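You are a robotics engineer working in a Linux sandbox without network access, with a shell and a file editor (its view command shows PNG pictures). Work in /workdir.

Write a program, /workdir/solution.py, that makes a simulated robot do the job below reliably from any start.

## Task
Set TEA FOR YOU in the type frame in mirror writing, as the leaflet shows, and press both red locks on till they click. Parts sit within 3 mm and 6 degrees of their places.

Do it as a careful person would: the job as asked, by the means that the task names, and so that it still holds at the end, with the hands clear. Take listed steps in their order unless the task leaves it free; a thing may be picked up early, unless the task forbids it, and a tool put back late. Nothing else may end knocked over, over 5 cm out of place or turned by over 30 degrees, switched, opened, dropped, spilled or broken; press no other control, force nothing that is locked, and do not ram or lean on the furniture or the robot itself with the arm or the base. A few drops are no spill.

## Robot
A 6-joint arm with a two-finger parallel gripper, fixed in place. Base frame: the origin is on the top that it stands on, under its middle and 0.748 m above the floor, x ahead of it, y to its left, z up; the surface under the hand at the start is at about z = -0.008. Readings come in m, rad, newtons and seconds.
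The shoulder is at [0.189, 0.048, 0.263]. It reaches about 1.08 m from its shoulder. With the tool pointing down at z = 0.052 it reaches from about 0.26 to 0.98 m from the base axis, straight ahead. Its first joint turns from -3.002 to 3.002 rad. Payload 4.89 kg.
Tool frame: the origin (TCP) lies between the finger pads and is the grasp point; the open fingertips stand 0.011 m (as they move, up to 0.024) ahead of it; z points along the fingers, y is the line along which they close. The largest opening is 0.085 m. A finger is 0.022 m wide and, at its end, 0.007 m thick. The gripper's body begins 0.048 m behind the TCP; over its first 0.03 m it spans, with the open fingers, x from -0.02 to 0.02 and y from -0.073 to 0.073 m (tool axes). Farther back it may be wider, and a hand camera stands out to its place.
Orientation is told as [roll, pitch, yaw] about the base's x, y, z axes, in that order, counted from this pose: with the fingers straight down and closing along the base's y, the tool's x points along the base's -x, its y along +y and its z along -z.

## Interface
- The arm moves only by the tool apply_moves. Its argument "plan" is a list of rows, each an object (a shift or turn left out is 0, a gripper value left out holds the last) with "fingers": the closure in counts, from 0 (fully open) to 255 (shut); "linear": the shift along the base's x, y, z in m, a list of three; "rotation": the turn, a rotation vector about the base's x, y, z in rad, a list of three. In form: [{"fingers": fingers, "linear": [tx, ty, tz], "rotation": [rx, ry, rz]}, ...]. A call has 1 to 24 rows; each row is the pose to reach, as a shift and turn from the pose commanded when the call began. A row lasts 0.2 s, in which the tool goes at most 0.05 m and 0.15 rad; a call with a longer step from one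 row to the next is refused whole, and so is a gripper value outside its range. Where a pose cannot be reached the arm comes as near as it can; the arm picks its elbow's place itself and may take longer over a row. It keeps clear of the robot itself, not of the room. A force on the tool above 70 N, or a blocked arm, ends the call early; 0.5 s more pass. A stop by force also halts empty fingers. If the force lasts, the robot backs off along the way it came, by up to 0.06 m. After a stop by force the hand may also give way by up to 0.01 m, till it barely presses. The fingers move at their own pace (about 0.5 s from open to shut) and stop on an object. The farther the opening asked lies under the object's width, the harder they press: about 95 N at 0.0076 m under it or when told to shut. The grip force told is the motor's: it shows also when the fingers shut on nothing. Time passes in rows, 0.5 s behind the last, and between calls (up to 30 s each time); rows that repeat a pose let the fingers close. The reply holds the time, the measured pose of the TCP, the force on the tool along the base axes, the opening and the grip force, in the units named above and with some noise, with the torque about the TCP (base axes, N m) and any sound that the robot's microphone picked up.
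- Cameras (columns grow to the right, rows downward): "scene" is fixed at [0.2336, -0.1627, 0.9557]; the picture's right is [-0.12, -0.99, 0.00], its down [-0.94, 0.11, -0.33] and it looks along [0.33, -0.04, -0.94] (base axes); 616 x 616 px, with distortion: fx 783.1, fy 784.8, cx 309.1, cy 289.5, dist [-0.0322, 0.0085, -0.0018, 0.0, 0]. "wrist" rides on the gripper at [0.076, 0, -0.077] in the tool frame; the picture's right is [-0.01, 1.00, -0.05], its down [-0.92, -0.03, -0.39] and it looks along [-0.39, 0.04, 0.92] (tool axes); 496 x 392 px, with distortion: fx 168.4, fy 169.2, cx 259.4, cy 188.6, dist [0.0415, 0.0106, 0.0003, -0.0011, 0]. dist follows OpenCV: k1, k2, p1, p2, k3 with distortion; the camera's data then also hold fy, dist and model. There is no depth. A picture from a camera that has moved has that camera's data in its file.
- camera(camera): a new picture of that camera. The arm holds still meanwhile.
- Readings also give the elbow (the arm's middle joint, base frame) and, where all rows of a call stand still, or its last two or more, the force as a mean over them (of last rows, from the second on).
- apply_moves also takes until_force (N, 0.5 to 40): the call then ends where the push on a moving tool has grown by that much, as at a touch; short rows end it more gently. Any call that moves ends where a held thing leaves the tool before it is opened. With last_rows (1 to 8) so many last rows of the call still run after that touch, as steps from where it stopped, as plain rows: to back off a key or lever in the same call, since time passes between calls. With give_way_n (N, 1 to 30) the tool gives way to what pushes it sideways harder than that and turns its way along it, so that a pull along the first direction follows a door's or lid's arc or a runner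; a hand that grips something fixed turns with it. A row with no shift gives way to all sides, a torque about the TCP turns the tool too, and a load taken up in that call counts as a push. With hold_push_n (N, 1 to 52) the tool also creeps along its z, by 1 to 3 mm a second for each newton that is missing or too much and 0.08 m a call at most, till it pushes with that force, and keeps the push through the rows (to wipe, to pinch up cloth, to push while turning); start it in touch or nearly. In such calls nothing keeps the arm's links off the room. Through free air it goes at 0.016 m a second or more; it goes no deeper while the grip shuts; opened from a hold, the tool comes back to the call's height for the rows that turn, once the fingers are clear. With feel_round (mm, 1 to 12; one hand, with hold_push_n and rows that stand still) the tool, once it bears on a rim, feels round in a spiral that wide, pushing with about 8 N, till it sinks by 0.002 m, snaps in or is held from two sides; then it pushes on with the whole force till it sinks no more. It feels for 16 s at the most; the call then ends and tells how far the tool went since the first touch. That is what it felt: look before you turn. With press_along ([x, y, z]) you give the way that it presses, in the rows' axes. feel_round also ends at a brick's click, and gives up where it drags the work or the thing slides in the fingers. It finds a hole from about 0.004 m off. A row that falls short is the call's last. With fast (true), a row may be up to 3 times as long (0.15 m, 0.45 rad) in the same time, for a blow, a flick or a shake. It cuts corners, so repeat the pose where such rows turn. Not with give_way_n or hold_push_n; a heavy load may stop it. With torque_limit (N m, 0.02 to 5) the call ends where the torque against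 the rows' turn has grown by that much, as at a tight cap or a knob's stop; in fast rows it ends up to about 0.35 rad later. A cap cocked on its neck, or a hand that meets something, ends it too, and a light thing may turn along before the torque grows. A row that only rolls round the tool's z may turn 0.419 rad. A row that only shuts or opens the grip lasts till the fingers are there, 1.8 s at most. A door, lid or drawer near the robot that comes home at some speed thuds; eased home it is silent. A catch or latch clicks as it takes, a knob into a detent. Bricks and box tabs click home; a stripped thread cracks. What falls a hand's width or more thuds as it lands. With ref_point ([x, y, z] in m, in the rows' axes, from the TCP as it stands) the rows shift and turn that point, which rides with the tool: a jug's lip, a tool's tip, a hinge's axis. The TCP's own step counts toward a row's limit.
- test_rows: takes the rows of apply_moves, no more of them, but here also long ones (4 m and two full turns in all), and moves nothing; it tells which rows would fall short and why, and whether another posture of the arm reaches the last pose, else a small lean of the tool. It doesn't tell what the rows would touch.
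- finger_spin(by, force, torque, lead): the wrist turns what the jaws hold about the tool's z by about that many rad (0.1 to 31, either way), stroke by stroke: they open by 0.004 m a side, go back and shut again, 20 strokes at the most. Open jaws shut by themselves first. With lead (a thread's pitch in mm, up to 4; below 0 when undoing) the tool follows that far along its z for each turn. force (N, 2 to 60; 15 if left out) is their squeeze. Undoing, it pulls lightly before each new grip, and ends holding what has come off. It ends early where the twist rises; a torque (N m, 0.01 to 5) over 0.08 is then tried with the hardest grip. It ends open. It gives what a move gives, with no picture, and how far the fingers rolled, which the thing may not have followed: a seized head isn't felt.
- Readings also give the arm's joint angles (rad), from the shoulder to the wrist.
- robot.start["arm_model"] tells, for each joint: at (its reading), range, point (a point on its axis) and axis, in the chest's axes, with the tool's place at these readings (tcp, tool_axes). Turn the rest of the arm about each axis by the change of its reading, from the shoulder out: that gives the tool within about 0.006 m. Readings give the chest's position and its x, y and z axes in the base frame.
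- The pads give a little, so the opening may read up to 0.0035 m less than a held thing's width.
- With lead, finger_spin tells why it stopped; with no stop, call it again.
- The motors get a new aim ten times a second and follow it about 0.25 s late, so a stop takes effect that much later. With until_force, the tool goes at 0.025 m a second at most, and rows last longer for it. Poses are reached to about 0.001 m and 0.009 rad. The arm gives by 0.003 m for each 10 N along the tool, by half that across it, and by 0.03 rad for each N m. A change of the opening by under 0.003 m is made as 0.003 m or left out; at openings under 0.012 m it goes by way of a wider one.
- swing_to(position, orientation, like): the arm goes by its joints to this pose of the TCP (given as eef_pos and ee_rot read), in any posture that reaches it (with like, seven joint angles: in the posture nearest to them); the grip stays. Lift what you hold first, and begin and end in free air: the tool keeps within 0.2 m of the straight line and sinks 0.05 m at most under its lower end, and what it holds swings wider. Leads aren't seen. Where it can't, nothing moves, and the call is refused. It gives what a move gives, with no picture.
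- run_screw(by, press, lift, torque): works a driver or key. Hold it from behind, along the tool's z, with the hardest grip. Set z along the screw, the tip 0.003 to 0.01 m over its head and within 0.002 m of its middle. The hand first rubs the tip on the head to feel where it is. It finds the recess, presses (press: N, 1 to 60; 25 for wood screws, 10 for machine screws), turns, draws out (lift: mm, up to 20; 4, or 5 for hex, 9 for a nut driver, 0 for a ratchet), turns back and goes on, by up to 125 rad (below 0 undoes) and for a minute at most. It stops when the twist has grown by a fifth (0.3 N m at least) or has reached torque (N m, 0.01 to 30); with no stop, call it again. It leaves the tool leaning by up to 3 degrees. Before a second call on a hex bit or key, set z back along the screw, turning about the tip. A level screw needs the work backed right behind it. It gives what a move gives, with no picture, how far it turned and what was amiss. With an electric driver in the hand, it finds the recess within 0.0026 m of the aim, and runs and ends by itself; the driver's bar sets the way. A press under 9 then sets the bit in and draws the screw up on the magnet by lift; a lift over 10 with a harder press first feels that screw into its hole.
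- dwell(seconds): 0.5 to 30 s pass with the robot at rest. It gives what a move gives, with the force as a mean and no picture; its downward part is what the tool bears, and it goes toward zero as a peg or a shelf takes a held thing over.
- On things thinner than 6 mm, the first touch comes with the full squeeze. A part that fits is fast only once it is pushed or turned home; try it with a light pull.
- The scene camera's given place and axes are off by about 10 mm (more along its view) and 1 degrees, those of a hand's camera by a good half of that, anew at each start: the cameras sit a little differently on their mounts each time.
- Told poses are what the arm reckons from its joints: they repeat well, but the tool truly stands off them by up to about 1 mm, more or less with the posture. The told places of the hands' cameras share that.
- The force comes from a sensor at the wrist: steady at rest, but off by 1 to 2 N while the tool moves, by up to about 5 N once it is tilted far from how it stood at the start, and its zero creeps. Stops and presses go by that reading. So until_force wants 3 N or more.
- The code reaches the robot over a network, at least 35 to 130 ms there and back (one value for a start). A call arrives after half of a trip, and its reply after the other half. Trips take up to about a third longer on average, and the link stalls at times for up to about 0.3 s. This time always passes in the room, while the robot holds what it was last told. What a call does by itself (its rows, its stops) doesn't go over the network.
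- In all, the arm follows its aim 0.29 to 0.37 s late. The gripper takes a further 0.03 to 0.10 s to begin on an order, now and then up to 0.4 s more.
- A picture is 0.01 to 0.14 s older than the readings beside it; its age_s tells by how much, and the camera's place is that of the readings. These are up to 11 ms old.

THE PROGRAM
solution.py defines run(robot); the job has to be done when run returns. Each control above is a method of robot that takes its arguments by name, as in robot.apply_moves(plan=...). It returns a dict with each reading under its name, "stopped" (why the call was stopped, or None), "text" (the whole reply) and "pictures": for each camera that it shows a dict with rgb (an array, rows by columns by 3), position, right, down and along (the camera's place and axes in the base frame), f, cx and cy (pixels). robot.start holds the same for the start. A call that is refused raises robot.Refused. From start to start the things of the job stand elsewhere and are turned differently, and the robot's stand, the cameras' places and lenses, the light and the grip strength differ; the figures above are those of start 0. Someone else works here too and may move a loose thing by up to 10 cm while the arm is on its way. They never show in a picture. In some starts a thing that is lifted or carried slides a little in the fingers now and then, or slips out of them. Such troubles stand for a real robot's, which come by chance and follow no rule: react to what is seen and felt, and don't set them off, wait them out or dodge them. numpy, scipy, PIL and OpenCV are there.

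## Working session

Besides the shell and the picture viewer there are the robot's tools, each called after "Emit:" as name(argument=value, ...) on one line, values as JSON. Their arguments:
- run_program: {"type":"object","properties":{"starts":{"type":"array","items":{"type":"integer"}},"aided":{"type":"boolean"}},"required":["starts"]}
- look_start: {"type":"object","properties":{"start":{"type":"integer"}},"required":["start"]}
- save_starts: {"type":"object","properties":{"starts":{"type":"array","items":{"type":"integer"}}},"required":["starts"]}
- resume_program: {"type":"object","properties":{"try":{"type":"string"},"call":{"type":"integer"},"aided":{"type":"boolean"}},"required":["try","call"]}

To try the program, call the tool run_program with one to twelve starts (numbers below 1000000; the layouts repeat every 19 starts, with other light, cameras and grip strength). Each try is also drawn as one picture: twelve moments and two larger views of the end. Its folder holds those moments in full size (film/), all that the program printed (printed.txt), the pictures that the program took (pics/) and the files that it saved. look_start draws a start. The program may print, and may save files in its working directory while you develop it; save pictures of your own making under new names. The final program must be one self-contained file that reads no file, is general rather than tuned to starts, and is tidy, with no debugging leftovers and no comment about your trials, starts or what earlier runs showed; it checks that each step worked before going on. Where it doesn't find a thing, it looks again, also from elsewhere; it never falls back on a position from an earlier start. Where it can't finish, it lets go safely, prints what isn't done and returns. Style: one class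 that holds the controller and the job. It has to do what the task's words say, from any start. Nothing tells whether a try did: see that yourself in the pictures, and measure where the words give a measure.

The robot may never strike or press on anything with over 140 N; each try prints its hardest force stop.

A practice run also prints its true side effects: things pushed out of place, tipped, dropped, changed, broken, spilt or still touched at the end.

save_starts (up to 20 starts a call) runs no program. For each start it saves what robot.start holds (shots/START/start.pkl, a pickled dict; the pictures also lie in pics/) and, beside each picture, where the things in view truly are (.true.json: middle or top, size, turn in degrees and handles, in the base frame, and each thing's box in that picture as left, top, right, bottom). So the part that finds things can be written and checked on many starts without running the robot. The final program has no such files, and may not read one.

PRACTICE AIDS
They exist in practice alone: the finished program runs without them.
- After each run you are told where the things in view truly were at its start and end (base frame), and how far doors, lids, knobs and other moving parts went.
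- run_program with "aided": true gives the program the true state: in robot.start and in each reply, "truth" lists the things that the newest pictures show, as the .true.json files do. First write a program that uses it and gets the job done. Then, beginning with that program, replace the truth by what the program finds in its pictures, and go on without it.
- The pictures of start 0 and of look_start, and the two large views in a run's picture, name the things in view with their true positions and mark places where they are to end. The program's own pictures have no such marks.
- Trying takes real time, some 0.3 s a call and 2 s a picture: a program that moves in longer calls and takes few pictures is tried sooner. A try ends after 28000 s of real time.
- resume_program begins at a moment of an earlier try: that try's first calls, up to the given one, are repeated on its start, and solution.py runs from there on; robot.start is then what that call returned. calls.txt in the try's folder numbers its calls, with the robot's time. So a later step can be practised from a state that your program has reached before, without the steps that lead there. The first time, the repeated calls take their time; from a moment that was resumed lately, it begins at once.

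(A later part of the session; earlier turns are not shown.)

```bash
cd /workdir && cat src/b_arm.py
```

```text
    # ------------------------------------------------------------------ the arm

    def measured(self):
        """The TCP's place and the tool's axes, as last read."""
        axes = Rotation.from_euler("xyz", self.reply["ee_rot"]).as_matrix() @ FINGERS_DOWN
        return np.array(self.reply["eef_pos"], float), axes

    @staticmethod
    def first_joint(pose):
        """The angle of the first joint at a pose."""
        wrist = pose[:2] - 0.242 * tool_axes(pose)[:2, 2] - (0.06, 0.0)
        return heading(wrist) - np.arcsin(min(1.0, 0.134 / length(wrist)))

    def pose_at(self, place, yaw, tilt=0.0):
        """A pose with its yaw counted so that the last joint stays within its range."""
        middle = self.first_joint(np.r_[place, yaw, tilt])
        return np.r_[place, middle + wrap(yaw - middle), tilt]

    def pose(self):
        """The commanded pose."""
        yaw = heading(self.aim_axes[:, 1]) - np.pi / 2
        return self.pose_at(self.aim, yaw, np.arcsin(self.aim_axes[2, 0]))

    def row(self, pose):
        return {"linear": (pose[:3] - self.aim).tolist(),
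                "rotation": turn_between(self.aim_axes, tool_axes(pose)).tolist()}

    def send(self, rows, gap=None, **options):
        """Runs rows and listens for clicks; tells whether they all ran."""
        if gap is not None:
            counts = int(np.clip(round(255 * (1 - gap / FULL_GAP)), 0, 255))
            rows = [dict(row, fingers=counts) for row in rows]
        self.reply = self.robot.apply_moves(plan=rows, **options)
        self.clicks += any(word in str(self.reply.get("heard")) for word in ("snap", "click"))
        return not self.reply["stopped"] and "out of reach" not in self.reply["text"]

    @staticmethod
    def steps_along(way, step):
        """Cuts a way through several poses into steps short enough for rows."""
        poses = []
        for first, last in zip(way, way[1:]):
            change = last - first
            count = int(np.ceil(max(length(change[:3]) / step, length(change[3:]) / 0.135)))
            poses += [first + change * (n + 1) / count for n in range(count)]
        return poses or [way[-1]]

    def move(self, way, gap=None, step=0.04, **options):
        """Goes through the poses of a way; tells whether it got to the end."""
        poses = self.steps_along([self.pose(), *way], step)
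        for first in range(0, len(poses), 24):
            batch = poses[first:first + 24]
            arrived = self.send([self.row(pose) for pose in batch], gap, **options)
            place, axes = self.measured()
            if arrived:
                # The commanded pose is not told: a share of each miss keeps its tally true.
                goal, goal_axes = batch[-1][:3], tool_axes(batch[-1])
                share = 0.2 if length(place - goal) < 2 * MM else 0.8
                self.aim = goal + share * (place - goal)
                self.aim_axes = turn(share * turn_between(goal_axes, axes)) @ goal_axes
            else:
                self.aim, self.aim_axes = place, axes
                return False
        return True

    def shift(self, by, **options):
        return self.move([shifted(self.pose(), by)], **options)

    def set_gap(self, gap):
        """Opens or shuts the fingers; gives the opening that they reach."""
        self.send([{}] * 2, gap)
        return self.reply["finger_gap"]

    def push(self, force, **options):
        """Pushes along the fingers with a force, feeling round if asked to."""
        self.send([{}] * 6, hold_push_n=force, **options)
        self.aim, self.aim_axes = self.measured()

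    def hand(self, gap):
        """The hand as boxes in the tool's axes, the finger pads first."""
        inner, tip = gap / 2, fingertip(gap)
        fingers = [(0.011, inner, inner + 0.0075, tip - 0.038, tip),
                   (0.008, inner, inner + 0.012, tip - 0.038, tip - 0.013),
                   (0.018, inner, inner + 0.032, tip - 0.06, tip - 0.038),
                   (0.02, 0.008, 0.073, -0.09, tip - 0.056)]
        boxes = [((0, side * (y0 + y1) / 2, (z0 + z1) / 2), (2 * x, y1 - y0, z1 - z0))
                 for (x, y0, y1, z0, z1), side in product(fingers, (-1, 1))]
        boxes += [((0, 0, -0.075), (0.04, 0.08, 0.054)),
                  ((0, 0, -0.15), (0.08, 0.086, 0.1)),
                  ((-0.043, 0, -0.106), (0.026, 0.04, 0.042)),
                  (self.camera_place + (0.003, 0, -0.021), (0.042, 0.04, 0.04))]
        return [box(centre, np.eye(3), size) for centre, size in boxes]

    def wrist_joints(self, pose):
        """Points along the wrist and the end of the forearm, which are 0.1 m thick."""
        along, angle = tool_axes(pose)[:, 2], self.first_joint(pose)
        side = np.array([-np.sin(angle), np.cos(angle), 0.0])
        outward = np.cross(along, side) / length(np.cross(along, side))
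        third = pose[:3] - 0.242 * along
        second = third - 0.1 * outward
        first = second - 0.127 * side
        return np.array([third - 0.015 * along, (third + second) / 2, second - 0.015 * outward,
                         (second + first) / 2, first - 0.015 * side,
                         first + 0.05 * UP - 0.06 * np.cross(side, UP)])

    def clearance(self, poses, gap, things=()):
        """How near the hand and wrist come to the table, the leaflet, the walls or the things."""
        hand = np.vstack([box_points(body, 0.005 if n < 4 else 0.012)
                          for n, body in enumerate(self.hand(gap))])
        points = np.vstack([pose[:3] + hand @ tool_axes(pose).T for pose in poses])
        joints = np.vstack([self.wrist_joints(pose) for pose in poses])
        spare = np.r_[np.tile(np.where(hand[:, 2] < -0.03, 0.004, 0.0), len(poses)),
                      np.full(len(joints), 0.055)]
        points = np.vstack([points, joints])
        gaps = [points[:, 2] - self.surface_under(points) - spare + 0.002]
        if self.leaflet:
            local = (points - self.board.centre) @ self.board.axes
            gaps += [box_distance(self.leaflet, points) - spare - 0.006,
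                     self.board.size[1] / 2 + 0.22 - local[:, 1] - spare,
                     self.board.size[0] / 2 + 0.25 - np.abs(local[:, 0]) - spare]
        low = points[:, 2] - spare < self.board_z + 0.06
        if low.any():
            gaps += [box_distance(thing, points[low]) - spare[low] for thing in things]
        return min(values.min() for values in gaps)

    def surface_under(self, points):
        """The height of the board, or beside it of the table."""
        if self.board is None:
            return np.full(points.shape[:-1], self.board_z)
        local = np.abs((points - self.board.centre) @ self.board.axes)[..., :2]
        beside = (local > self.board.size[:2] / 2 + 0.003).any(-1)
        return self.board_z - BOARD_THICKNESS * beside

    def in_reach(self, way):
        """Asks the robot whether the arm can follow a way without meeting itself."""
        try:
            return "would fall short" not in self.robot.test_rows(plan=[*map(self.row, way)])["text"]
        except self.robot.Refused:
            return False

    def route(self, goal, after=()):
        """A way to a pose, round the base and over everything; None if there is none.

        `after` are poses that the arm has to reach from there.
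        """
        start = self.pose()
        if length(goal[:2] - start[:2]) < 0.012 and length(goal[3:] - start[3:]) < 0.3:
            return [goal] if self.in_reach([goal, *after]) else None
        ends = np.array([np.r_[length(pose[:2]), heading(pose), pose[2:]] for pose in (start, goal)])
        for height, bulge, upright in ((0.08, 0.0, 0.0), (0.13, 0.04, 1.0), (0.22, 0.1, 1.0)):
            way = []
            for share in np.linspace(0, 1, 7):
                radius, angle, z, yaw, tilt = ends[0] + share * (ends[1] - ends[0])
                midway = min(1.0, 3 * share, 3 * (1 - share))
                radius += midway * min(bulge, max(0.0, 0.55 - radius))
                way.append(np.array([radius * np.cos(angle), radius * np.sin(angle),
                                     max(z, self.board_z + height), yaw,
                                     tilt * (1 - upright * midway)]))
            way = self.clear_of_leaflet(way)
            if way and self.in_reach([*way, goal, *after]):
                return [*way, goal]
        return None

    def clear_of_leaflet(self, way):
        """Draws the middle of a way toward the front until the hand passes the leaflet."""
        if self.leaflet is None:
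            return way
        for distance in (0.0, 0.04, 0.08, 0.12):
            drawn = [way[0], *(shifted(pose, -distance * self.board.axes[:, 1]) for pose in way),
                     way[-1]] if distance else way
            if self.clearance(self.steps_along(drawn, 0.05)[::2], 0.06) > 0:
                return drawn
        return None

    def travel(self, goal, gap=None):
        """Goes to a pose in free air, if there is a way."""
        way = self.clearance([goal], FULL_GAP if gap is None else gap) > 0 and self.route(goal)
        return bool(way) and self.move(way, gap)
```

```bash
cd /workdir && cat src/c_eye.py
```

```text
    # ------------------------------------------------------------------ pictures

    @staticmethod
    def view_of(picture, on_hand=True):
        """A picture with its camera. Warmth is red against green and blue, whatever the light."""
        rgb = cv2.GaussianBlur(np.asarray(picture["rgb"], np.float32), (0, 0), 0.55)
        tone = np.log(rgb + 6)
        told = np.column_stack([picture["right"], picture["down"], picture["along"]])
        free = np.zeros(rgb.shape[:2], np.float32)
        free[3:-3, 3:-3] = 1
        return SimpleNamespace(
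            rgb=rgb, warmth=tone @ np.float32([1, -0.5, -0.5]), free=free,
            redness=tone[..., 0] - tone[..., 1],
            dark=-np.log(rgb @ np.float32([0.6, 0.4, 0]) + 6), on_hand=on_hand,
            place=np.array(picture["position"], float), axes=Rotation.from_matrix(told).as_matrix(),
            focus=np.array([picture["f"], picture.get("fy", picture["f"])]),
            middle=np.array([picture["cx"], picture["cy"]]), lens=picture.get("dist", [0.0] * 5))

    def eye(self, view):
        """Where a view was taken from, with the mount's error taken out."""
        return view.place + view.axes @ self.mount_error[:3] * view.on_hand

    def project(self, view, points):
        axes = view.axes @ turn(self.mount_error[3:] * view.on_hand)
        local = (points - self.eye(view)) @ axes
        x, y = (local[..., n] / np.maximum(local[..., 2], 0.004) for n in (0, 1))
        k1, k2, p1, p2, k3 = view.lens
        square = np.minimum(x * x + y * y, 3.0)
        bend = 1 + square * (k1 + square * (k2 + square * k3))
        bend = bend + np.clip(2 * (p1 * y + p2 * x), -0.1, 0.1)
        pixels = np.stack([x * bend + p2 * square, y * bend + p1 * square], -1)
        return pixels * view.focus + view.middle

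    def outside(self, view, bodies, margin=2):
        """The mask of the pixels that none of the boxes covers."""
        covered = np.zeros(view.free.shape, np.uint8)
        for body in bodies:
            pixels = np.round(self.project(view, box_points(body))).astype(np.int32)
            cv2.fillConvexPoly(covered, cv2.convexHull(pixels), 1)
        return np.float32(1 - cv2.dilate(covered, np.ones((2 * margin + 1,) * 2, np.uint8)))

    def hiding(self, views, bodies):
        """The views with some boxes masked out."""
        return [changed(view, free=view.free * self.outside(view, bodies)) for view in views]

    def look(self):
        """A new view from the wrist, with the robot masked out."""
        self.send([{}])
        view = self.view_of(self.robot.camera(camera="wrist")["pictures"]["wrist"])
        hand = [in_base(body, *self.measured()) for body in self.hand(self.reply["finger_gap"])]
        return self.hiding([view], [*hand[:-3], box(*BASE_PLATE)])[0]

    def look_from(self, eye, yaw, tilt=0.0):
        """A list with the view from a camera position; empty if the hand cannot get there."""
        place = eye - tool_axes([0, 0, 0, yaw, tilt]) @ self.camera_place
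        return [self.look()] if self.travel(self.pose_at(place, yaw, tilt), FULL_GAP) else []

    def look_at(self, point, yaw, slant=0.3, distance=0.15, tilt=0.0):
        """As look_from, for a point seen along a heading, at a slant from straight above."""
        ray = turn(UP * yaw) @ [np.sin(slant), 0.0, -np.cos(slant)]
        return self.look_from(point - distance * ray, yaw, tilt)

    def sharpness(self, view, points, normal=UP):
        """Pixels per square millimetre with which a view shows a surface at these points."""
        rays = self.eye(view) - points
        return (view.focus[0] * MM) ** 2 * np.maximum(rays @ normal, 0) / length(rays) ** 3

    def spread(self, view, grid):
        """A view's pixels and weights over a large level grid, worked out at every fourth point."""
        rows, columns = grid.shape[:2]
        steps = grid[0, 1] - grid[0, 0], grid[1, 0] - grid[0, 0]
        across, down = (4 * np.arange(-1, n // 4 + 2) + 1.5 for n in (columns, rows))
        coarse = grid[0, 0] + across[None, :, None] * steps[0] + down[:, None, None] * steps[1]
        values = np.float32(np.dstack([self.project(view, coarse), self.sharpness(view, coarse)]))
        values = cv2.resize(values, None, fx=4, fy=4)[4:rows + 4, 4:columns + 4]
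        return values[..., :2], values[..., 2] * sample(view.free, values[..., :2])

    def level_map(self, views, grid, layer="warmth"):
        """The mean of the views' warmth or redness over a level grid, and where it was seen."""
        total = weights = np.zeros(grid.shape[:2], np.float32)
        for view in views:
            pixels, weight = self.spread(view, grid)
            total, weights = total + weight * sample(getattr(view, layer), pixels), weights + weight
        return total / (weights + 1e-9), weights > 1e-3

    def edges_seen(self, view, body, edges, outline_only=False):
        """A body's edge samples that face a view, with their pixels and outward normals there."""
        rays = (self.eye(view) - body.centre) @ body.axes - edges[:, 0]
        facing = np.einsum("nkj,nj->nk", edges[:, 2:], rays / length(rays)[:, None])
        sliver = (facing.min(1) > 0) & (facing.min(1) < 0.12)
        edges = edges[(facing.max(1) > 0) & ((facing.min(1) <= 0) if outline_only else ~sliver)]
        local = edges[:, :1] + 0.1 * MM * np.stack(
            [0 * edges[:, 1], edges[:, 1], edges[:, 2] + edges[:, 3]], 1)
        pixels, along, out = self.project(view, body.centre + local @ body.axes.T).swapaxes(0, 1)
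        normals = (along - pixels)[:, ::-1] * (1, -1) / (length(along - pixels)[:, None] + 1e-12)
        normals *= np.where(((out - pixels) * normals).sum(1) < 0, -1, 1)[:, None]
        free = sample(view.free, pixels) > 0.99
        return edges[free], pixels[free], normals[free]

    def match_edges(self, view, body, edges, reach, by_warmth=False):
        """Looks across each edge for the strongest step within `reach` pixels.

        By warmth only the outline is sought, as a step from the body down to the teal board.
        Gives the body's points, the pixels found for them and the normals.
        """
        edges, pixels, normals = self.edges_seen(view, body, edges, by_warmth)
        if not len(edges):
            return edges[:, 0], pixels, normals
        offsets = np.arange(-reach - 0.5, reach + 0.51, 0.125)
        lines = pixels[:, None] + offsets[:, None] * normals[:, None]
        profile = sample(view.warmth if by_warmth else view.rgb, lines)
        steps = profile[:, :-8] - profile[:, 8:]
        steps = ndimage.gaussian_filter1d(steps, 8 if by_warmth else 2, axis=1, mode="nearest")
        steps = steps if by_warmth else length(steps) / (profile.mean((1, 2))[:, None] + 10)
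        peaks = steps * (steps >= ndimage.maximum_filter1d(steps, 5, axis=1))
        peaks[:, [0, -1]] = 0
        peaks *= (1 - 0.6 * (offsets[4:-4] / reach) ** 2) * sample(view.free, lines)[:, 4:-4]
        found = peaks.max(1) > 0.03
        pixels = pixels + offsets[4:-4][peaks.argmax(1), None] * normals
        return edges[found, 0], pixels[found], normals[found]

    def edge_misses(self, views, matches, body, scale=1.0):
        """How many pixels a body's edges lie beside those found."""
        return np.concatenate([
            ((self.project(view, body.centre + scale * points @ body.axes.T) - pixels)
             * normals).sum(1) for view, (points, pixels, normals) in zip(views, matches)])

    def fit_edges(self, views, body, edges, reaches, by_warmth=False, freedom=ON_THE_LEVEL):
        """Moves a body until its edges lie on those in the views.

        Each row of `freedom` is a shift and turn that it may make. The body returned tells as
        `fit` the share of its edges that were found.
        """
        def moved(x):
            return changed(body, centre=body.centre + x @ freedom[:, :3],
                           axes=turn(x @ freedom[:, 3:]) @ body.axes)

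        def misses(x):
            return np.r_[self.edge_misses(views, matches, moved(x)),
                         x @ freedom * np.repeat([30, 1], 3)]

        for reach in reaches:
            matches = [self.match_edges(view, body, edges, reach, by_warmth) for view in views]
            body = moved(solve(misses, np.zeros(len(freedom)), soft=reach / 3))
        seen = sum(len(self.edges_seen(view, body, edges, by_warmth)[0]) for view in views)
        close = np.clip(2 - np.abs(self.edge_misses(views, matches, body)) / 0.55, 0, 1)
        return changed(body, fit=close.sum() / max(seen, len(edges) / 8))

    # ------------------------------------------------------------------ frame, board, leaflet

    def frame_edges(self):
        top = FRAME[2] / 2
        edges = np.concatenate([box_edges(FRAME, 5), rectangle_edges(*LABEL, top, 1.5),
                                *(rectangle_edges(0, y, *CHANNEL[:2], top, 4) for y, _ in ROWS)])
        edges[:, 0] *= self.unit
        return edges[edges[:, 1, 2] == 0]

    def search_frame(self, views, around, span, yaws):
        """The best match for a grey rectangle with a yellow label on teal, and how good it is."""
        step, middle = 2 * MM, np.r_[around[:2], self.board_z + FRAME[2] * self.unit]
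        grid = plane_grid(middle, np.eye(3), (span + 0.24,) * 2, step)
        warmth, seen = self.level_map(views, grid)
        if not seen.any():
            return None, 0.0
        teal = np.percentile(warmth[seen], 8)
        warmth = np.float32(np.clip(np.where(seen, warmth - teal, 0.15), 0, 1.1))
        patch, best = plane_grid(np.zeros(3), np.eye(3), (0.24, 0.24), step), (None, 0.0)
        for yaw in yaws:
            local = (patch @ turn(UP * yaw))[..., :2] / self.unit
            beyond = (np.abs(local) - FRAME[:2] / 2).max(-1)
            label = (np.abs(local - LABEL[:2]) < np.array(LABEL[2:]) / 2).all(-1)
            window = np.float32(beyond < 16)
            model = np.float32(beyond < 0) + label
            model = (model - model[window > 0].mean()) * window
            sums = [cv2.matchTemplate(image, kernel, cv2.TM_CCORR) for image, kernel in
                    ((warmth, model), (warmth, window), (warmth ** 2, window))]
            spread = np.maximum(sums[2] - sums[1] ** 2 / window.sum(), 0.005 * window.sum())
            _, score, _, (x, y) = cv2.minMaxLoc(sums[0] / np.sqrt(spread * (model ** 2).sum()))
            if score > best[1]:
                centre = grid[y + len(patch) // 2, x + len(patch) // 2]
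                best = box(centre - UP * FRAME[2] / 2 * self.unit, turn(UP * yaw),
                           FRAME * self.unit), score
        return best

    def guess_board(self):
        """Where most teal lies within the arm's reach, by the fixed camera."""
        view = self.view_of(self.robot.start["pictures"]["scene"], on_hand=False)
        view.free *= view.rgb[..., 2] < 150
        grid = plane_grid(UP * self.board_z, np.eye(3), (2.0, 2.0), 0.01)
        warmth, seen = self.level_map([view], grid)
        teal = seen & (warmth < np.median(view.warmth) - 0.3)
        votes = ndimage.gaussian_filter(np.float32(teal), 12) * (np.abs(length(grid) - 0.56) < 0.1)
        return grid[np.unravel_index(votes.argmax(), votes.shape)]

    def find_frame(self):
        """Looks down from above the leaflet's height, first where the board seems to be."""
        height = self.board_z + 0.32
        self.shift(UP * max(0.0, height - self.aim[2]))
        sweep = [turn(UP * angle) @ [0.56, 0.0, 0.0] for angle in (-1.2, -0.6, 0.0, 0.6, 1.2, 1.8)]
        for spot in [self.guess_board(), *sweep]:
            if self.travel(self.pose_at(np.r_[spot[:2], height], heading(spot)), FULL_GAP):
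                view = self.look()
                frame, score = self.search_frame([view], spot, 0.5, np.radians(range(0, 360, 6)))
                if score > 0.68:
                    self.frame = frame
                    if self.calibrate(view):
                        return
        raise RuntimeError("the type frame was not found")

    def calibrate(self, overview):
        """Finds the camera mount's error and the frame's place, height and size from all sides."""
        yaw, views, centres = heading(self.frame.axes[:, 0]), [], []
        outward = yaw + np.pi * (self.frame.axes[:, 0] @ self.frame.centre < 0)
        taken = [overview]
        for side, slant, distance, tilt in (
                (outward, 0.25, 0.19, 0.0), (outward, 0.75, 0.21, -0.45), (outward, -0.1, 0.2, 0.4),
                (yaw + 1.57, 0.2, 0.175, 0.0), (yaw + 1.57, 0.6, 0.2, -0.3),
                (2 * yaw + np.pi - outward + 0.4 * np.cos(outward - yaw + np.pi), 0.25, 0.18, 0.0),
                (yaw - 1.57, 0.1, 0.19, 0.0)):
            taken += self.look_at(self.frame.centre, side, slant, distance, tilt)
        yaws = yaw + np.radians([-4, 0, 4, 176, 180, 184])
        found = [self.search_frame([view], self.frame.centre, 0.07, yaws) for view in taken]
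        for view, (frame, score) in zip(taken, found):
            if score > 0.6:
                views.append(view)
                centres.append(self.project(view, frame.centre + UP * frame.size[2] / 2))
        if len(views) < 4:
            return False
        yaw = heading(sum(frame.axes[:, 0] * score for frame, score in found if score > 0.6))
        self.frame = changed(self.frame, axes=turn(UP * yaw))
        self.adjust(lambda: np.ravel(
            [self.project(view, self.frame.centre + UP * self.frame.size[2] / 4) - centre
             for view, centre in zip(views, centres)]) / 4)
        self.adjust_to_edges(views, (9, 6, 4, 2.5, 2, 1.5, 1.5))
        self.overviews = views
        return self.fit_edges(views, self.frame, self.frame_edges(), [1.5]).fit > 0.6

    def adjust(self, misses, soft=np.inf):
        """Varies the mount's error and the frame's pose and size to make `misses()` least."""
        frame, unit = self.frame, self.unit

        def residuals(x):
            self.mount_error, self.unit = x[:6], unit * (1 + x[10])
            self.frame = box(frame.centre + x[6:9], turn(UP * x[9]) @ frame.axes, FRAME * self.unit)
            self.board_z = self.frame.centre[2] - self.frame.size[2] / 2
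            return np.r_[misses(), x[:3] * 50, x[3:6] * 25, x[9:]]

        residuals(solve(residuals, np.r_[self.mount_error, np.zeros(5)], soft, rounds=4))

    def adjust_to_edges(self, views, reaches):
        for reach in reaches:
            unit, edges = self.unit, self.frame_edges()
            matches = [self.match_edges(view, self.frame, edges, reach, reach > 3) for view in views]
            self.adjust(lambda: self.edge_misses(views, matches, self.frame, self.unit / unit),
                        reach / 4)

    def measure_board(self, views):
        """The teal rectangle round the frame."""
        middle = np.r_[self.frame.centre[:2], self.board_z]
        grid = plane_grid(middle, self.frame.axes, (1.0, 0.6), 2 * MM)
        warmth, seen = self.level_map(views, grid)
        beside = box_distance(self.frame, grid)
        self.teal = np.median(warmth[(beside > 0.01) & (beside < 0.06)])
        self.grey = np.median(warmth[beside < MM])
        self.grey_red = np.median(self.level_map(views, grid, "redness")[0][beside < MM])
        mask = ndimage.binary_opening(seen & (warmth < (self.teal + self.grey) / 2), iterations=3)
        labels, _ = ndimage.label(mask)
        mask = labels == np.bincount(labels[mask & (beside < 0.06)]).argmax()
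        corners = cv2.boxPoints(cv2.minAreaRect(np.float32(grid[mask][:, :2])))
        sides = np.roll(corners, 1, 0) - corners
        axes = turn(UP * heading(max(sides, key=lambda side: side @ self.frame.axes[:2, 0])))
        self.board = box(np.r_[corners.mean(0), self.board_z], axes,
                         np.r_[np.ptp(corners @ axes[:2, :2], axis=0) + 2 * MM, 0.0])

    def measure_leaflet(self, views):
        """Finds the leaning sheet behind the board by its side edges: paper against wood."""
        up_sheet = np.array([0.0, np.sin(LEAFLET_LEAN), np.cos(LEAFLET_LEAN)])
        axes = self.board.axes @ np.column_stack([[1, 0, 0], up_sheet, np.cross([1, 0, 0], up_sheet)])
        back = self.board.centre + self.board.axes[:, 1] * (self.board.size[1] / 2 + 0.02)
        feet = plane_grid(back - UP * BOARD_THICKNESS, self.board.axes, (0.4, 0.04), 0.004)
        feet, contrast = feet.reshape(-1, 1, 3), 0
        for view, side in product(views, (-1, 1)):
            rim = (feet + side * LEAFLET_WIDTH / 2 * axes[:, 0]
                   + np.linspace(0.005, 0.15, 12)[:, None] * axes[:, 1])
            paper, wood = (self.project(view, rim + side * d * axes[:, 0]) for d in (-0.004, 0.004))
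            off_grey = [np.abs(sample(view.warmth, pixels) - self.grey) for pixels in (wood, paper)]
            contrast += (np.clip(off_grey[0] - off_grey[1], -0.15, 0.15)
                         * sample(view.free, paper) * sample(view.free, wood)).sum(1)
        self.leaflet = box(feet[contrast.argmax(), 0] + LEAFLET_LENGTH / 2 * axes[:, 1]
                           - 0.015 * axes[:, 2], axes, (LEAFLET_WIDTH, LEAFLET_LENGTH, 0.03))

    def survey(self, lines, height):
        """Views along lines beside the board's middle, from one end to the other and back."""
        along = self.board.axes[:, 0] * np.sign(self.board.axes[:, 0] @ self.board.centre)
        stations, views = np.linspace(-0.47, 0.35, 5) * self.board.size[0], []
        for n, line in enumerate(lines):
            for station in stations[::(-1) ** n]:
                eye = self.board.centre + station * along + line * self.board.axes[:, 1] + UP * height
                for share, yaw in ((0.0, 0.0), (0.2, 1.5), (0.2, -1.5), (0.4, 1.5), (0.4, -1.5)):
                    nearer = eye + share * (self.board.centre + UP * 0.35 - eye)
                    seen = self.look_from(nearer, heading(along) + yaw)
                    if seen:
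                        views += seen
                        break
        return views
```

```bash
cd /workdir && cat src/d_parts.py
```

```text
    # ------------------------------------------------------------------ the parts

    def line_maps(self, views, grid, angles):
        """For each angle, how well the views agree on a short edge that faces that way."""
        total = weights = np.zeros(grid.shape[:2], np.float32)
        for view in views:
            pixels, weight = self.spread(view, grid)
            down, across = np.gradient(np.sqrt(sample(view.rgb, pixels)), axis=(0, 1))
            doubled = ((across + 1j * down) ** 2).sum(-1)
            total = total + weight ** 2 * doubled / (np.abs(doubled) + 0.07)
            weights = weights + weight ** 2
        edges, offsets = total / (weights + 1e-4), plane_grid(0, np.eye(3), (16, 16), 1)
        maps = []
        for angle in angles:
            local = offsets @ turn(UP * angle)
            kernel = np.exp(-local[..., 0] ** 2) * (np.abs(local[..., 1]) < 7)
            maps.append(cv2.filter2D(np.float32((edges * np.exp(-2j * angle)).real), -1,
                                     kernel / kernel.sum()))
        return maps

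    def outlines(self, views, centre, span):
        """Guesses of parts that rest on a level, on any face, by the outlines of their tops."""
        angles, guesses, planes = np.radians(np.arange(0, 180, 7.5)), [], {}
        for (kind, size), side in product(SIZES.items(), ([0, 0, 0], [0, 1, 0], [1, 0, 0])):
            size, resting = np.array(size) * self.unit, turn(np.pi / 2 * np.array(side))
            width, depth, height = np.round(np.abs(resting) @ size, 4)
            if height not in planes:
                grid = plane_grid(centre + UP * height, self.board.axes, span, MM)
                redness = cv2.blur(self.level_map(views, grid, "redness")[0], (9, 9))
                planes[height] = grid, self.line_maps(views, grid, angles), redness - self.grey_red
            grid, lines, redness = planes[height]
            sides = np.array([[np.roll(lines[n], np.round(sign * apart / 2 / MM * np.array(
                [np.sin(angles[n]), np.cos(angles[n])])).astype(int), (0, 1))
                for (n, apart), sign in product(((k, width), (k - 12, depth)), (-1, 1))]
                for k in range(len(angles))])
            scores = (sides.mean(1) + sides.min(1)) / 2
            best = scores.max(0) * (redness > 0.02) * ((redness > 0.6) == (kind == "lock"))
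            for y, x in np.argwhere((best > 0.22) & (best == ndimage.maximum_filter(best, 11))):
                axes = self.board.axes @ turn(UP * angles[scores[:, y, x].argmax()]) @ resting
                guesses.append(box(grid[y, x] - UP * height / 2, axes, size, kind=kind, name=None,
                                   fit=best[y, x]))
        return guesses

    def best_views(self, views, point, normal=UP, count=6):
        """The views that show a surface at a point most sharply, each with its sharpness."""
        rated = [(view, self.sharpness(view, point, normal)) for view in views
                 if sample(view.free, self.project(view, point[None]))[0] > 0.5]
        rated.sort(key=lambda pair: -pair[1])
        return [(view, value) for view, value in rated[:count] if value > max(0.05, rated[0][1] / 6)]

    def fit_part(self, views, part, reaches=(2, 1.5)):
        views = [view for view, _ in self.best_views(views, part.centre)]
        if not views:
            return changed(part, fit=0.0)
        return self.fit_edges(views, part, box_edges(part.size, 0.003), reaches)

    def match_face(self, views, centre, axes, names, play=2):
        """For each pattern: how well the views of a face match it, and how far off its middle."""
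        sums, weights = {name: np.zeros(3) for name in names}, 0.002
        window, step = np.pad(np.ones_like(self.patterns[names[0]]), 2 * play), self.unit / 2
        grid = plane_grid(centre, axes, (np.array(window.shape[::-1]) - 1) * step, step)
        for view, sharpness in self.best_views(views, centre, axes[:, 2], 4):
            pixels = self.project(view, grid)
            free = sample(view.free, pixels)
            if (free * window).sum() < 0.85 * window.sum():
                continue
            ink = detail(sample(view.dark, pixels), free * window) * free
            weights += sharpness ** 2
            for name in names:
                pattern = self.patterns[name]
                depth = cv2.matchTemplate(ink, pattern, cv2.TM_CCORR) / (pattern ** 2).sum()
                scores = cv2.matchTemplate(ink, pattern, cv2.TM_CCOEFF_NORMED)
                _, score, _, spot = cv2.minMaxLoc(scores * np.clip(depth / 0.2, 0, 1))
                sums[name] += sharpness ** 2 * np.r_[score, (np.array(spot) / 2 - play) * self.unit]
        return {name: (total[0] / weights, axes[:, :2] @ total[1:] / weights)
                for name, total in sums.items()}

    def read(self, views, part):
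        """Names a part by its pattern and sets its axes the right way round."""
        if part.kind == "space":
            return changed(part, name="space", match=0.0)
        names = LETTERS if part.kind == "letter" else [part.kind]
        relief, readings = 0.0 if part.kind == "lock" else 0.7 * RELIEF * self.unit, []
        for signs in HALF_TURNS:
            axes = part.axes * signs
            face = part.centre + axes[:, 2] * (part.size[2] / 2 + relief)
            readings += [(score, name, signs) for name, (score, _) in
                         self.match_face(views, face, axes, names).items()]
        score, name, signs = max(readings)
        if part.kind == "lock":
            return changed(part, axes=part.axes * signs * (1, -1, -1), name=name, match=score)
        return changed(part, axes=part.axes * signs, name=name if score > 0.7 else None, match=score)

    def find_parts(self, views, centre, span):
        """The parts that rest on the board or the table within a span."""
        rated, parts = [], []
        for level in (self.board_z, self.board_z - BOARD_THICKNESS):
            for guess in self.outlines(views, np.r_[centre[:2], level], span):
                if (self.surface_under(guess.centre) == level
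                        and box_distance(self.frame, guess.centre) > 0.004):
                    part = self.read(views, self.fit_part(views, guess))
                    printed = max(0.0, part.match - 0.6) * (part.kind != "lock")
                    rated.append(changed(part, score=guess.fit + part.fit + 3 * printed))
        for part in sorted(rated, key=lambda part: -part.score):
            if part.score > 1.0 and not any(overlap(part, other) for other in parts):
                parts.append(part)
        return parts
```

```bash
cd /workdir && cat src/e_job.py
```

```text
    # ------------------------------------------------------------------ taking stock

    def place_of(self, slot):
        """The box that a slot's part fills when it is set."""
        size = np.array(SIZES[slot.kind]) * self.unit
        centre = np.array([slot.x * self.unit, slot.y * self.unit, size[2] / 2])
        return box(self.frame.centre + self.frame.axes @ centre, self.frame.axes, size,
                   kind=slot.kind, name=slot.name)

    def set_parts(self):
        return [self.place_of(slot) for slot in self.slots if slot.done]

    def obstacles(self, apart_from=None):
        return [self.frame, *self.set_parts(), *(p for p in self.loose if p is not apart_from)]

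    def follow_frame(self, views):
        """Measures the frame again, which may have slid a little; tells whether it was seen."""
        views, edges = self.hiding(views, self.set_parts()), self.frame_edges()
        rough = self.fit_edges(views, self.frame, edges, (12, 6, 4), by_warmth=True)
        fits = [self.fit_edges(views, changed(start, centre=start.centre + by * start.axes[:, 0]),
                               edges, (2.5, 1.5, 1.5))
                for start, by in product((self.frame, rough), (0.0, -0.002, 0.002))]
        best = max(fits, key=lambda frame: frame.fit)
        if best.fit > 0.6:
            self.frame = best
        return best.fit > 0.6

    def take_stock(self, views=(), lines=(0.06, -0.16)):
        """Surveys the board and the table round it and lists the loose parts."""
        fresh = self.survey(lines, 0.21)
        if views:
            fresh += views
            self.adjust_to_edges(fresh, (2.5, 2, 1.5, 1.5))
            self.measure_board(fresh)
            self.measure_leaflet(fresh)
        else:
            self.follow_frame(fresh)
        self.views = fresh
        middle = self.board.centre - 0.06 * self.board.axes[:, 1]
        self.loose = self.find_parts(self.hiding(fresh, self.set_parts()), middle,
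                                     self.board.size[:2] + (0.26, 0.2))

    def replace(self, part, *new):
        self.loose = [other for other in self.loose if other is not part] + list(new)

    def inspect(self, part):
        """Looks at the faces of a part that may bear its pattern and reads it anew."""
        views, found = [], part
        for slant, distance, tilt, aside in ((0.8, 0.15, -0.3, 0.0), (0.65, 0.16, 0.0, 0.5),
                                             (0.65, 0.16, 0.0, -0.5), (0.6, 0.23, 0.0, 0.0)):
            for end in (-1, 1):
                views += self.look_at(part.centre, heading(end * part.axes[:, 2]) + aside,
                                      slant, distance, tilt)
            found = self.read(views, self.fit_part(views, part, (3, 2, 1.5)))
            if self.known(found):
                break
        self.replace(part, found)
        return found

    @staticmethod
    def known(part):
        return part.kind == "space" or part.match > (0.6 if part.kind == "lock" else 0.8)

    def choose(self, slot):
        """A loose part for a slot; parts that could not be read yet are looked at closely."""
        def rank(part):
            return not self.known(part), -round(part.axes[2, 2]), length(part.centre - self.aim)

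        for part in sorted((part for part in self.loose if part.kind == slot.kind), key=rank):
            part = part if self.known(part) else self.inspect(part)
            if part.name == slot.name:
                return part
        return None

    # ------------------------------------------------------------------ planning

    def pose_for(self, grip, body):
        """The pose in which a part, given in the tool's axes, coincides with a body."""
        axes = body.axes @ grip.axes.T
        return self.pose_at(body.centre - axes @ grip.centre, heading(axes[:, 1]) - np.pi / 2,
                            np.arcsin(axes[2, 0]))

    @staticmethod
    def backed_off(pose, distance=0.042):
        return shifted(pose, -distance * tool_axes(pose)[:, 2])

    def opening_for(self, grip, part, things):
        """An opening with which the hand gets to this grip on a part; None if it does not."""
        pose = self.pose_for(grip, part)
        way = [self.backed_off(pose, distance) for distance in (0.0, 0.02, 0.042)]
        for gap in extent(grip)[1] + np.array([0.016, 0.008]):
            if self.clearance(way, gap, things) > 0.0015:
                return gap if self.route(way[-1], [pose]) else None
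        return None

    def setting_grip(self, part, slot, things):
        """The part, a grip and an opening with which it goes straight into its slot, or None."""
        if part.axes[2, 2] < 0.98:
            return None
        place, options = self.place_of(slot), []
        aside = max(0.0, (FINGER_WIDTH - place.size[0]) / 2 + 0.0015)
        tips = place.centre + aside * place.axes[:, 0]
        tips[2] = self.board_z + self.frame.size[2] + 0.0028
        either_way = slot.name in ("O", "leaf", "space", "lock")
        for signs, yaw in product(HALF_TURNS[:1 + either_way], (0.0, np.pi)):
            pose = self.pose_at(tips + UP * fingertip(place.size[1]), heading(place.axes[:, 0]) + yaw)
            grip = in_tool(place, pose[:3], tool_axes(pose))
            turned = changed(part, axes=part.axes * signs)
            twist = max(abs(p[3] - self.first_joint(p)) for p in (pose, self.pose_for(grip, turned)))
            options.append((twist, turned, grip, pose))
        for _, turned, grip, pose in sorted(options, key=lambda option: option[0]):
            gap = self.opening_for(grip, turned, things)
            if gap and self.route(self.backed_off(pose), [pose]):
                return turned, grip, gap
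        return None

    def moving_grips(self, part, things, gain=-0.1):
        """Yields grips, with their openings, to set a part down more upright or just elsewhere.

        Each grip tells as `tilt` the hand's tilt in which the part is then to be set down.
        """
        options, faces = [], np.vstack([part.axes.T, -part.axes.T])
        for up, across, tilt in product(faces, faces, TILTS):
            uprightness = round(up @ part.axes[:, 2])
            if abs(across[2]) + abs(up @ across) > 0.25 or uprightness - part.axes[2, 2] < gain:
                continue
            axes = tool_axes([0, 0, 0, heading(across) - np.pi / 2, tilt])
            needed = np.arctan2(up @ axes[:, 0], -up @ axes[:, 2])
            last_tilt = np.clip(needed, min(TILTS), max(TILTS))
            if abs(needed - last_tilt) < 0.28:
                heights = extent(part)[2], np.abs(up @ part.axes) @ part.size
                back = max(max(height / 2 - 0.014,
                               (FINGER_WIDTH / 2 * abs(np.sin(t)) + 0.002 - height / 2) / np.cos(t))
                           for t, height in zip((tilt, last_tilt), heights))
                back += fingertip(np.abs(across @ part.axes) @ part.size)
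                grip = in_tool(changed(part, tilt=needed), part.centre - back * axes[:, 2], axes)
                effort = abs(tilt - 0.1) + abs(last_tilt) + 5 * abs(needed - last_tilt)
                options.append((-uprightness, effort, grip))
        for *_, grip in sorted(options, key=lambda option: option[:2]):
            gap = self.opening_for(grip, part, things)
            if gap:
                yield grip, gap

    def free_spots(self, near, things):
        """Open spots on the board, the handiest first."""
        spots = plane_grid(self.board.centre, self.board.axes, self.board.size - 0.07, 0.01)
        spots = spots.reshape(-1, 3)
        room = np.min([box_distance(thing, spots) for thing in things], 0)
        costs = (length(spots - near) + length(spots - self.frame.centre) / 2
                 + 12 * np.maximum(0.07 - room, 0) + 4 * np.maximum(0.45 - length(spots), 0)
                 + 3 * np.maximum(0.13 - box_distance(self.leaflet, spots), 0))
        chosen = []
        for spot in spots[room > 0.035][np.argsort(costs[room > 0.035])]:
            if all(length(spot - other) > 0.06 for other in chosen):
                chosen.append(spot)
        return chosen

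    def free_places(self, grip, near, things):
        """Yields poses in which a held part can be set down in the open, and how it then stands."""
        tilt = np.clip(grip.tilt, min(TILTS), max(TILTS))
        for spot, twist in product(self.free_spots(near, things)[:6],
                                   (0.0, 0.8, -0.8, 1.6, -1.6, 2.4, -2.4)):
            yaw = heading(spot) + twist
            resting = in_base(grip, spot, tool_axes([0, 0, 0, yaw, grip.tilt]))
            resting.centre = spot + UP * extent(resting)[2] / 2
            touching = in_base(grip, spot, tool_axes([0, 0, 0, yaw, tilt]))
            touching.centre = spot + UP * extent(touching)[2] / 2
            if self.opening_for(grip, touching, things):
                yield self.pose_for(grip, touching), resting

    def plan_move(self, part, slot, things):
        """A grip, its opening and a place from which the part gets a step nearer to its slot."""
        for grip, gap in islice(self.moving_grips(part, things), 6):
            for pose, resting in islice(self.free_places(grip, part.centre, things), 10):
                if (self.setting_grip(resting, slot, things)
                        or next(self.moving_grips(resting, things, gain=0.5), None)):
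                    return grip, gap, (pose, resting)
        return None

    # ------------------------------------------------------------------ handling

    def confirm(self, views, part):
        """A part measured again from close by; None if it is not there as expected."""
        found = self.fit_part(views, part, (5, 3, 2, 1.5))
        if found.fit < 0.45:
            return None
        if part.kind in ("letter", "leaf") and part.axes[2, 2] > 0.98:
            read = self.read(views, found)
            if read.name != part.name:
                return None
        return found

    def holding(self):
        if self.held and abs(self.reply["finger_gap"] - extent(self.held)[1]) > 0.004:
            self.held = None
        return self.held is not None

    def pick(self, part, grip, gap):
        """Looks at a part from close by and lifts it; tells whether it is in the hand."""
        if not self.travel(self.backed_off(self.pose_for(grip, part)), gap):
            return False
        part = self.confirm([self.look()], part)
        if part is None:
            return False
        pose = self.pose_for(grip, part)
        self.move([self.backed_off(pose, 0.025)])
        if self.move([pose], step=0.004, until_force=6):
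            self.set_gap(extent(grip)[1] - 0.007)
            self.held = changed(grip, centre=in_tool(part, *self.measured()).centre * (1, 0, 1))
            if not self.holding():
                self.set_gap(gap)
        self.move([shifted(self.pose(), UP * 0.003), self.backed_off(pose)])
        return self.holding()

    def let_go(self, spare):
        self.set_gap(self.reply["finger_gap"] + spare)
        self.held = None
        self.move([self.backed_off(self.pose())])

    def put_down(self, pose, resting):
        """Sets the held part down by touch; tells whether it is there."""
        if not self.travel(shifted(pose, UP * 0.03)):
            return False
        if not self.move([shifted(pose, UP * 0.003)], step=0.004, until_force=5):
            if not self.holding() or self.aim[2] > pose[2] + 0.011:
                self.shift(UP * 0.02)
                return False
        else:
            self.move([shifted(pose, -UP * 0.003)], step=MM, until_force=4)
        self.let_go(0.016)
        self.loose.append(resting)
        return True

    def lower_into(self, pose, force):
        """Lowers the held part to a pose, feeling for the way in; tells whether it got there."""
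        self.move([shifted(pose, -UP * 0.002)], step=MM, until_force=4)
        for width in (2, 3):
            if self.aim[2] > pose[2] + 0.002 and self.holding():
                self.push(force, feel_round=width)
        return self.aim[2] < pose[2] + 0.002 and self.holding()

    def insert(self, slot):
        """Sets the held part in its slot: in beside its neighbour, then along to its place."""
        if not self.travel(self.backed_off(self.pose_for(self.held, self.place_of(slot)), 0.03)):
            return False
        view = self.look()
        place, axes = self.measured()
        held = in_base(self.held, place, axes)
        across = np.cross(axes[:, 1], held.centre - self.eye(view))
        self.seen = self.fit_edges([view], held, box_edges(held.size, 0.002), (4, 2, 1.5),
                                   plane=np.c_[across / length(across), np.zeros(3), axes[:, 1]])
        if not self.holding() or not self.follow_frame(self.hiding([view], [held, self.seen])):
            return False
        pose, along = self.pose_for(self.held, self.place_of(slot)), self.frame.axes[:, 0]
        entry = shifted(pose, 0.003 * along)
        above_rim = UP * (CHANNEL[2] * self.unit + 0.002)
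        self.move([shifted(entry, UP * 0.026)])
        if not self.move([shifted(entry, above_rim)], step=0.003, until_force=4):
            return False
        if slot.kind == "lock":
            clicks = self.clicks
            self.move([shifted(pose, above_rim)], step=MM)
            self.move([shifted(pose, -UP * 0.002)], step=MM, until_force=4)
            for force in (20, 35, 52):
                if self.clicks == clicks and self.holding():
                    self.push(force, **({"feel_round": 2} if self.aim[2] > pose[2] + 0.005 else {}))
                    print("     push", force, (self.aim - pose[:3]) @ self.frame.axes * 1e3, self.reply["ft_force"], self.reply["stopped"])
            if self.clicks == clicks:
                return False
        else:
            if not self.lower_into(entry, 8):
                return False
            self.shift(along * ((pose[:3] - self.measured()[0]) @ along) + UP * 0.0005, step=MM)
        self.let_go(0.007)
        slot.done = True
        return True

    def advance(self, slot):
        """One step toward filling a slot; tells whether it went as planned."""
        part = self.choose(slot)
        if part is None:
            return False
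        things = self.obstacles(apart_from=part)
        setting = self.setting_grip(part, slot, things)
        if setting:
            if not self.pick(*setting):
                return False
            self.replace(part)
            return self.insert(slot)
        moving = self.plan_move(part, slot, things)
        if not moving or not self.pick(part, *moving[:2]):
            return False
        self.replace(part)
        return self.put_down(*moving[2])

    def lay_aside(self):
        """Frees the hand: what it holds is set down in the open."""
        if self.holding():
            self.shift(UP * 0.03)
            grip = changed(self.held, tilt=getattr(self.held, "tilt", 0.0), match=1.0)
            for place in islice(self.free_places(grip, self.aim, self.obstacles()), 0, 30, 7):
                if self.put_down(*place) or not self.holding():
                    break

    def run(self):
        self.find_frame()
        self.measure_board(self.overviews)
        self.measure_leaflet(self.overviews)
        self.take_stock(self.overviews)
        for slot in self.slots:
            for _ in range(5):
                if not slot.done and not self.advance(slot):
                    self.lay_aside()
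                    self.take_stock()
            if not slot.done:
                raise RuntimeError(f"{slot.name} could not be set")
        self.shift(UP * 0.08)


def run(robot):
    Typesetter(robot).run()
```

```bash
cd /workdir && cat dev/harness1.py && cat dev/off.py && cat dev/fails.py dev/sub.py dev/build.sh && ls runs | tail -30 && nproc && free -g
```

```text
import pickle, time, traceback, functools
np.set_printoptions(suppress=True,linewidth=200,precision=1)
FULL={'leaf':'leaf block','space':'space block','lock':'red lock'}
class Spy:
    def __init__(s,r): s.r=r; s.start=r.start; s.Refused=r.Refused; s.pics=[]; s.tests=0; s.calls=0; s.truth=r.start.get('truth') or []; s.t=0
    def apply_moves(s,**k):
        r=s.r.apply_moves(**k); s.calls+=1; s.t=r['time']
        if 'out of reach' in r['text'] or r.get('heard') or r['stopped'] and 'as much as was asked' not in r['stopped']:
            print('      STOP',s.t,{a:b for a,b in k.items() if a!='plan'},r['text'].split('\n')[-1][:110],'| heard',r.get('heard'),'F',r['ft_force'],'gap',r['finger_gap'])
        return r
    def test_rows(s,**k): s.tests+=1; s.calls+=1; return s.r.test_rows(**k)
    def camera(s,**k):
        r=s.r.camera(**k); s.calls+=1; s.truth=r.get('truth') or []; p=dict(r['pictures'][k['camera']]); p['truth']=s.truth; s.pics.append(p); return r
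def brief(x):
    if isinstance(x,SimpleNamespace):
        if hasattr(x,'done'): return f'<{x.name}>'
        if not hasattr(x,'centre'): return 'view'
        return f"[{getattr(x,'name',None) or getattr(x,'kind','')} {x.centre*1e3} yaw{np.degrees(heading(x.axes[:,1]))-90:.0f} up{np.round(x.axes[2],2).tolist()}"+''.join(f' {k[0]}{getattr(x,k):.2f}' for k in('fit','match','score') if hasattr(x,k))+']'
    if isinstance(x,np.ndarray): return str(np.r_[x[:3]*1e3,np.degrees(x[3:])])
    if isinstance(x,(tuple,list)): return '('+' '.join(map(brief,x))+')' if len(x)<5 else f'{len(x)} items'
    if isinstance(x,float): return f'{x:.3f}'
    return str(x)
class Dbg(Typesetter):
    depth=0
    def state(self): return {k:(dict(vars(v)) if isinstance(v,SimpleNamespace) else [dict(vars(q)) for q in v] if k in('loose','slots') else v) for k,v in vars(self).items() if k in('mount_error','unit','frame','board','leaflet','board_z','teal','grey','grey_red','held','loose','slots')}
    def look(self):
        v=super().look(); p=self.robot.pics[-1]; p['free']=np.packbits(v.free>0); p['state']=self.state(); p['reply']={k:self.reply[k] for k in('eef_pos','ee_rot','finger_gap')}; return v
    def true(self,b):
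        T=[t for t in self.robot.truth if 'lock' in t['name']]
        if not T: return ''
        t=min(T,key=lambda t:length(b.centre-t['centre']))
        return f"TRUE {t['name']} off(part axes) {(t['centre']-b.centre)@b.axes*1e3} dyaw {(t['yaw']-np.degrees(heading(b.axes[:,0]))+90)%180-90:.0f} tilt {t['tilt']}"
    def confirm(self,views,part):
        r=super().confirm(views,part); print('     confirm pic',len(self.robot.pics)-1,'->',r and f'fit {r.fit:.2f} moved {(r.centre-part.centre)*1e3}',self.true(r or part)); return r
    def follow_frame(self,views,*a,**k):
        f=self.frame; r=super().follow_frame(views,*a,**k); t=[t for t in self.robot.truth if 'frame' in t['name']]
        print('     frame pic',len(self.robot.pics)-1,r,f"fit {getattr(self.frame,'fit',0):.2f} moved",((self.frame.centre-f.centre)@f.axes*1e3)[:2],f'{np.degrees(turn_between(f.axes,self.frame.axes)[2]):.1f}','true off',t and ((t[0]['centre']-self.frame.centre)@f.axes*1e3)[:2])
        if self.held and hasattr(self,'seen'):
            h=in_base(self.held,*self.measured()); print('     inhand',(self.seen.centre-h.centre)@h.axes*1e3,f'rot {np.degrees(turn_between(h.axes,self.seen.axes)@h.axes[:,1]):.1f} fit {self.seen.fit:.2f}',self.true(h))
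        return r
    def take_stock(self,*a,**k):
        r=super().take_stock(*a,**k); print('  STOCK pic',len(self.robot.pics)-1,' '.join(f"{p.name or '?'+p.kind}{'' if p.axes[2,2]>.98 else '~'}:{p.score:.1f}" for p in self.loose)); return r
def traced(name):
    f=getattr(Dbg,name)
    def g(self,*a,**k):
        n=self.robot.tests; c=self.robot.calls
        if name=='advance': print(f'== t{self.robot.t} call {c} advance',brief(a[0]))
        r=f(self,*a,**k)
        if name in('setting_grip',): return r
        if name in('plan_move',): print('   plan_move tests',self.robot.tests-n,r and ('pick',brief(self.pose_for(r[0],a[0])),'put',brief(r[2][0])))
        elif name=='lower_into': print('     lower',r,(self.measured()[0]-a[0][:3])@self.frame.axes*1e3)
        elif name in('choose','inspect') or not r: print('  ',name,'->',brief(r))
        if name=='advance' and not r: self.fails.append(a[0].name)
        return r
    setattr(Dbg,name,g)
for _n in('advance','choose','inspect','plan_move','pick','put_down','insert','lower_into','travel'):
    if hasattr(Dbg,_n): traced(_n)
def run(robot):
    spy=Spy(robot); j=Dbg(spy); j.fails=[]; t=time.process_time()
    import io,sys,contextlib
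    buf=io.StringIO()
    with contextlib.redirect_stdout(buf):
        try: j.run()
        except Exception: traceback.print_exc(file=buf)
    open('trace.txt','w').write(buf.getvalue())
    pickle.dump(dict(start=dict(robot.start),pics=spy.pics,truth=[],state=j.state()),open('log.pkl','wb'))
    if 'Traceback' in buf.getvalue(): print(buf.getvalue()[-300:])
    print('cpu',round(time.process_time()-t),'pics',len(spy.pics),'tests',spy.tests,'done',sum(s.done for s in j.slots),'clicks',j.clicks,'fails',j.fails)
import sys,pickle,glob,time; sys.path.insert(0,'/workdir/dev')
import numpy as np, cv2
import core
from core import *
from mont import mont
np.set_printoptions(suppress=True,linewidth=170,precision=4)
class Fake:
    class Refused(Exception): pass
    def __init__(s,start): s.start=start
def load(path):
    L=pickle.load(open(path+'/log.pkl','rb')); j=Typesetter(Fake(L['start']))
    for k,v in L['state'].items(): setattr(j,k,SimpleNamespace(**v) if isinstance(v,dict) else v)
    V=[]
    for p in L['pics']:
        v=j.view_of(p)
        if 'free' in p: v.free=np.float32(np.unpackbits(p['free'])[:v.free.size].reshape(v.free.shape))
        V.append(v)
    return j,V,L['truth'],L
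def tr(T,name): return [t for t in T if name in t['name']][0]
RUNS=['runs/012_start12']+sorted(glob.glob('runs/013_start*'))
def ready(r):
    j,V,T,L=load(r); j.adjust_to_edges(V,(2.5,2,1.5,1.5)); j.measure_board(V); return j,V,T
def parts(T):
    o=[]
    for t in T:
        if ('block' in t['name'] or 'lock' in t['name']) and not any(np.linalg.norm(np.subtract(t['centre'],q['centre']))<.005 for q in o): o.append(t)
    return o
def at(j,L,n):
    p=L['pics'][n]
    for k,v in p['state'].items(): setattr(j,k,SimpleNamespace(**v) if isinstance(v,dict) else [SimpleNamespace(**q) for q in v] if k in('loose','slots') else v)
    j.reply=p['reply']; j.aim,j.aim_axes=j.measured(); return p['truth']
def draw(j,v,bodies=(),c=None,size=120,scale=4,gamma=.7,mask=True):
    im=(255*(v.rgb[:,:,::-1]/255).clip(0)**gamma)
    if mask: im[...,0]+=50*(v.free<.5)
    u=np.array([248,196.]) if c is None else j.project(v,np.array(c)); w,h=(496,392) if c is None else (size,size)
    o=u-(w/2,h/2); M=np.float32([[scale,0,-o[0]*scale],[0,scale,-o[1]*scale]])
    im=cv2.warpAffine(im.clip(0,255).astype('uint8'),M,(int(w*scale),int(h*scale)),flags=cv2.INTER_CUBIC)
    for b,col in zip(bodies,[(0,255,0),(255,0,255),(0,255,255)]*9):
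        e=j.frame_edges() if b.size[0]>.1 else box_edges(b.size,.002)
        for q in j.edges_seen(v,b,e)[1]: cv2.circle(im,tuple(int(round(x)) for x in (q-o)*scale),1,col,-1)
    return im
import sys,re
for r in sys.argv[1:]:
    print('#####',r)
    blocks=open(r+'/trace.txt').read().split('== ')
    seen=set()
    for i,b in enumerate(blocks):
        if 'advance -> False' in b or 'Traceback' in b or 'heard thud' in b or '!!' in b or i==0:
            out=[];
            for l in b.split('\n'):
                if out and out[-1].startswith(l) and l: out[-1]+='+'
                elif l: out.append(l[:210])
            print('\n'.join(out))
def sub(path,*pairs):
    path='/workdir/src/'+{'a':'a_head','b':'b_arm','c':'c_eye','d':'d_parts','e':'e_job'}[path]+'.py' if len(path)==1 else path
    s=open(path).read()
    for a,b in zip(pairs[::2],pairs[1::2]):
        assert a in s,(path,a)
        s=s.replace(a,b)
    open(path,'w').write(s)
def between(path,a,b,new):
    path='/workdir/src/'+{'a':'a_head','b':'b_arm','c':'c_eye','d':'d_parts','e':'e_job'}[path]+'.py'
    s=open(path).read(); i=s.index(a); k=s.index(b,i+1) if b else len(s)
    open(path,'w').write(s[:i]+new+s[k:])
cd /workdir; cat src/a_head.py src/b_arm.py src/c_eye.py src/d_parts.py src/e_job.py > dev/core.py; cp dev/core.py solution.py
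[ -n "$1" ] && cat dev/$1.py >> solution.py; python3 -m py_compile solution.py
002_start1
004_start0
005_start2
006_start2
007_start12
008_start2
009_start2
010_start2
011_start2
012_start12
013_start18
013_start2
013_start25
013_start3
013_start34
013_start35
013_start4
013_start9
014_start0
015_start12
015_start2
015_start25
015_start34
2
               total        used        free      shared  buff/cache   available
Mem:               3           0           3           0           0           3
Swap:              0           0           0
```

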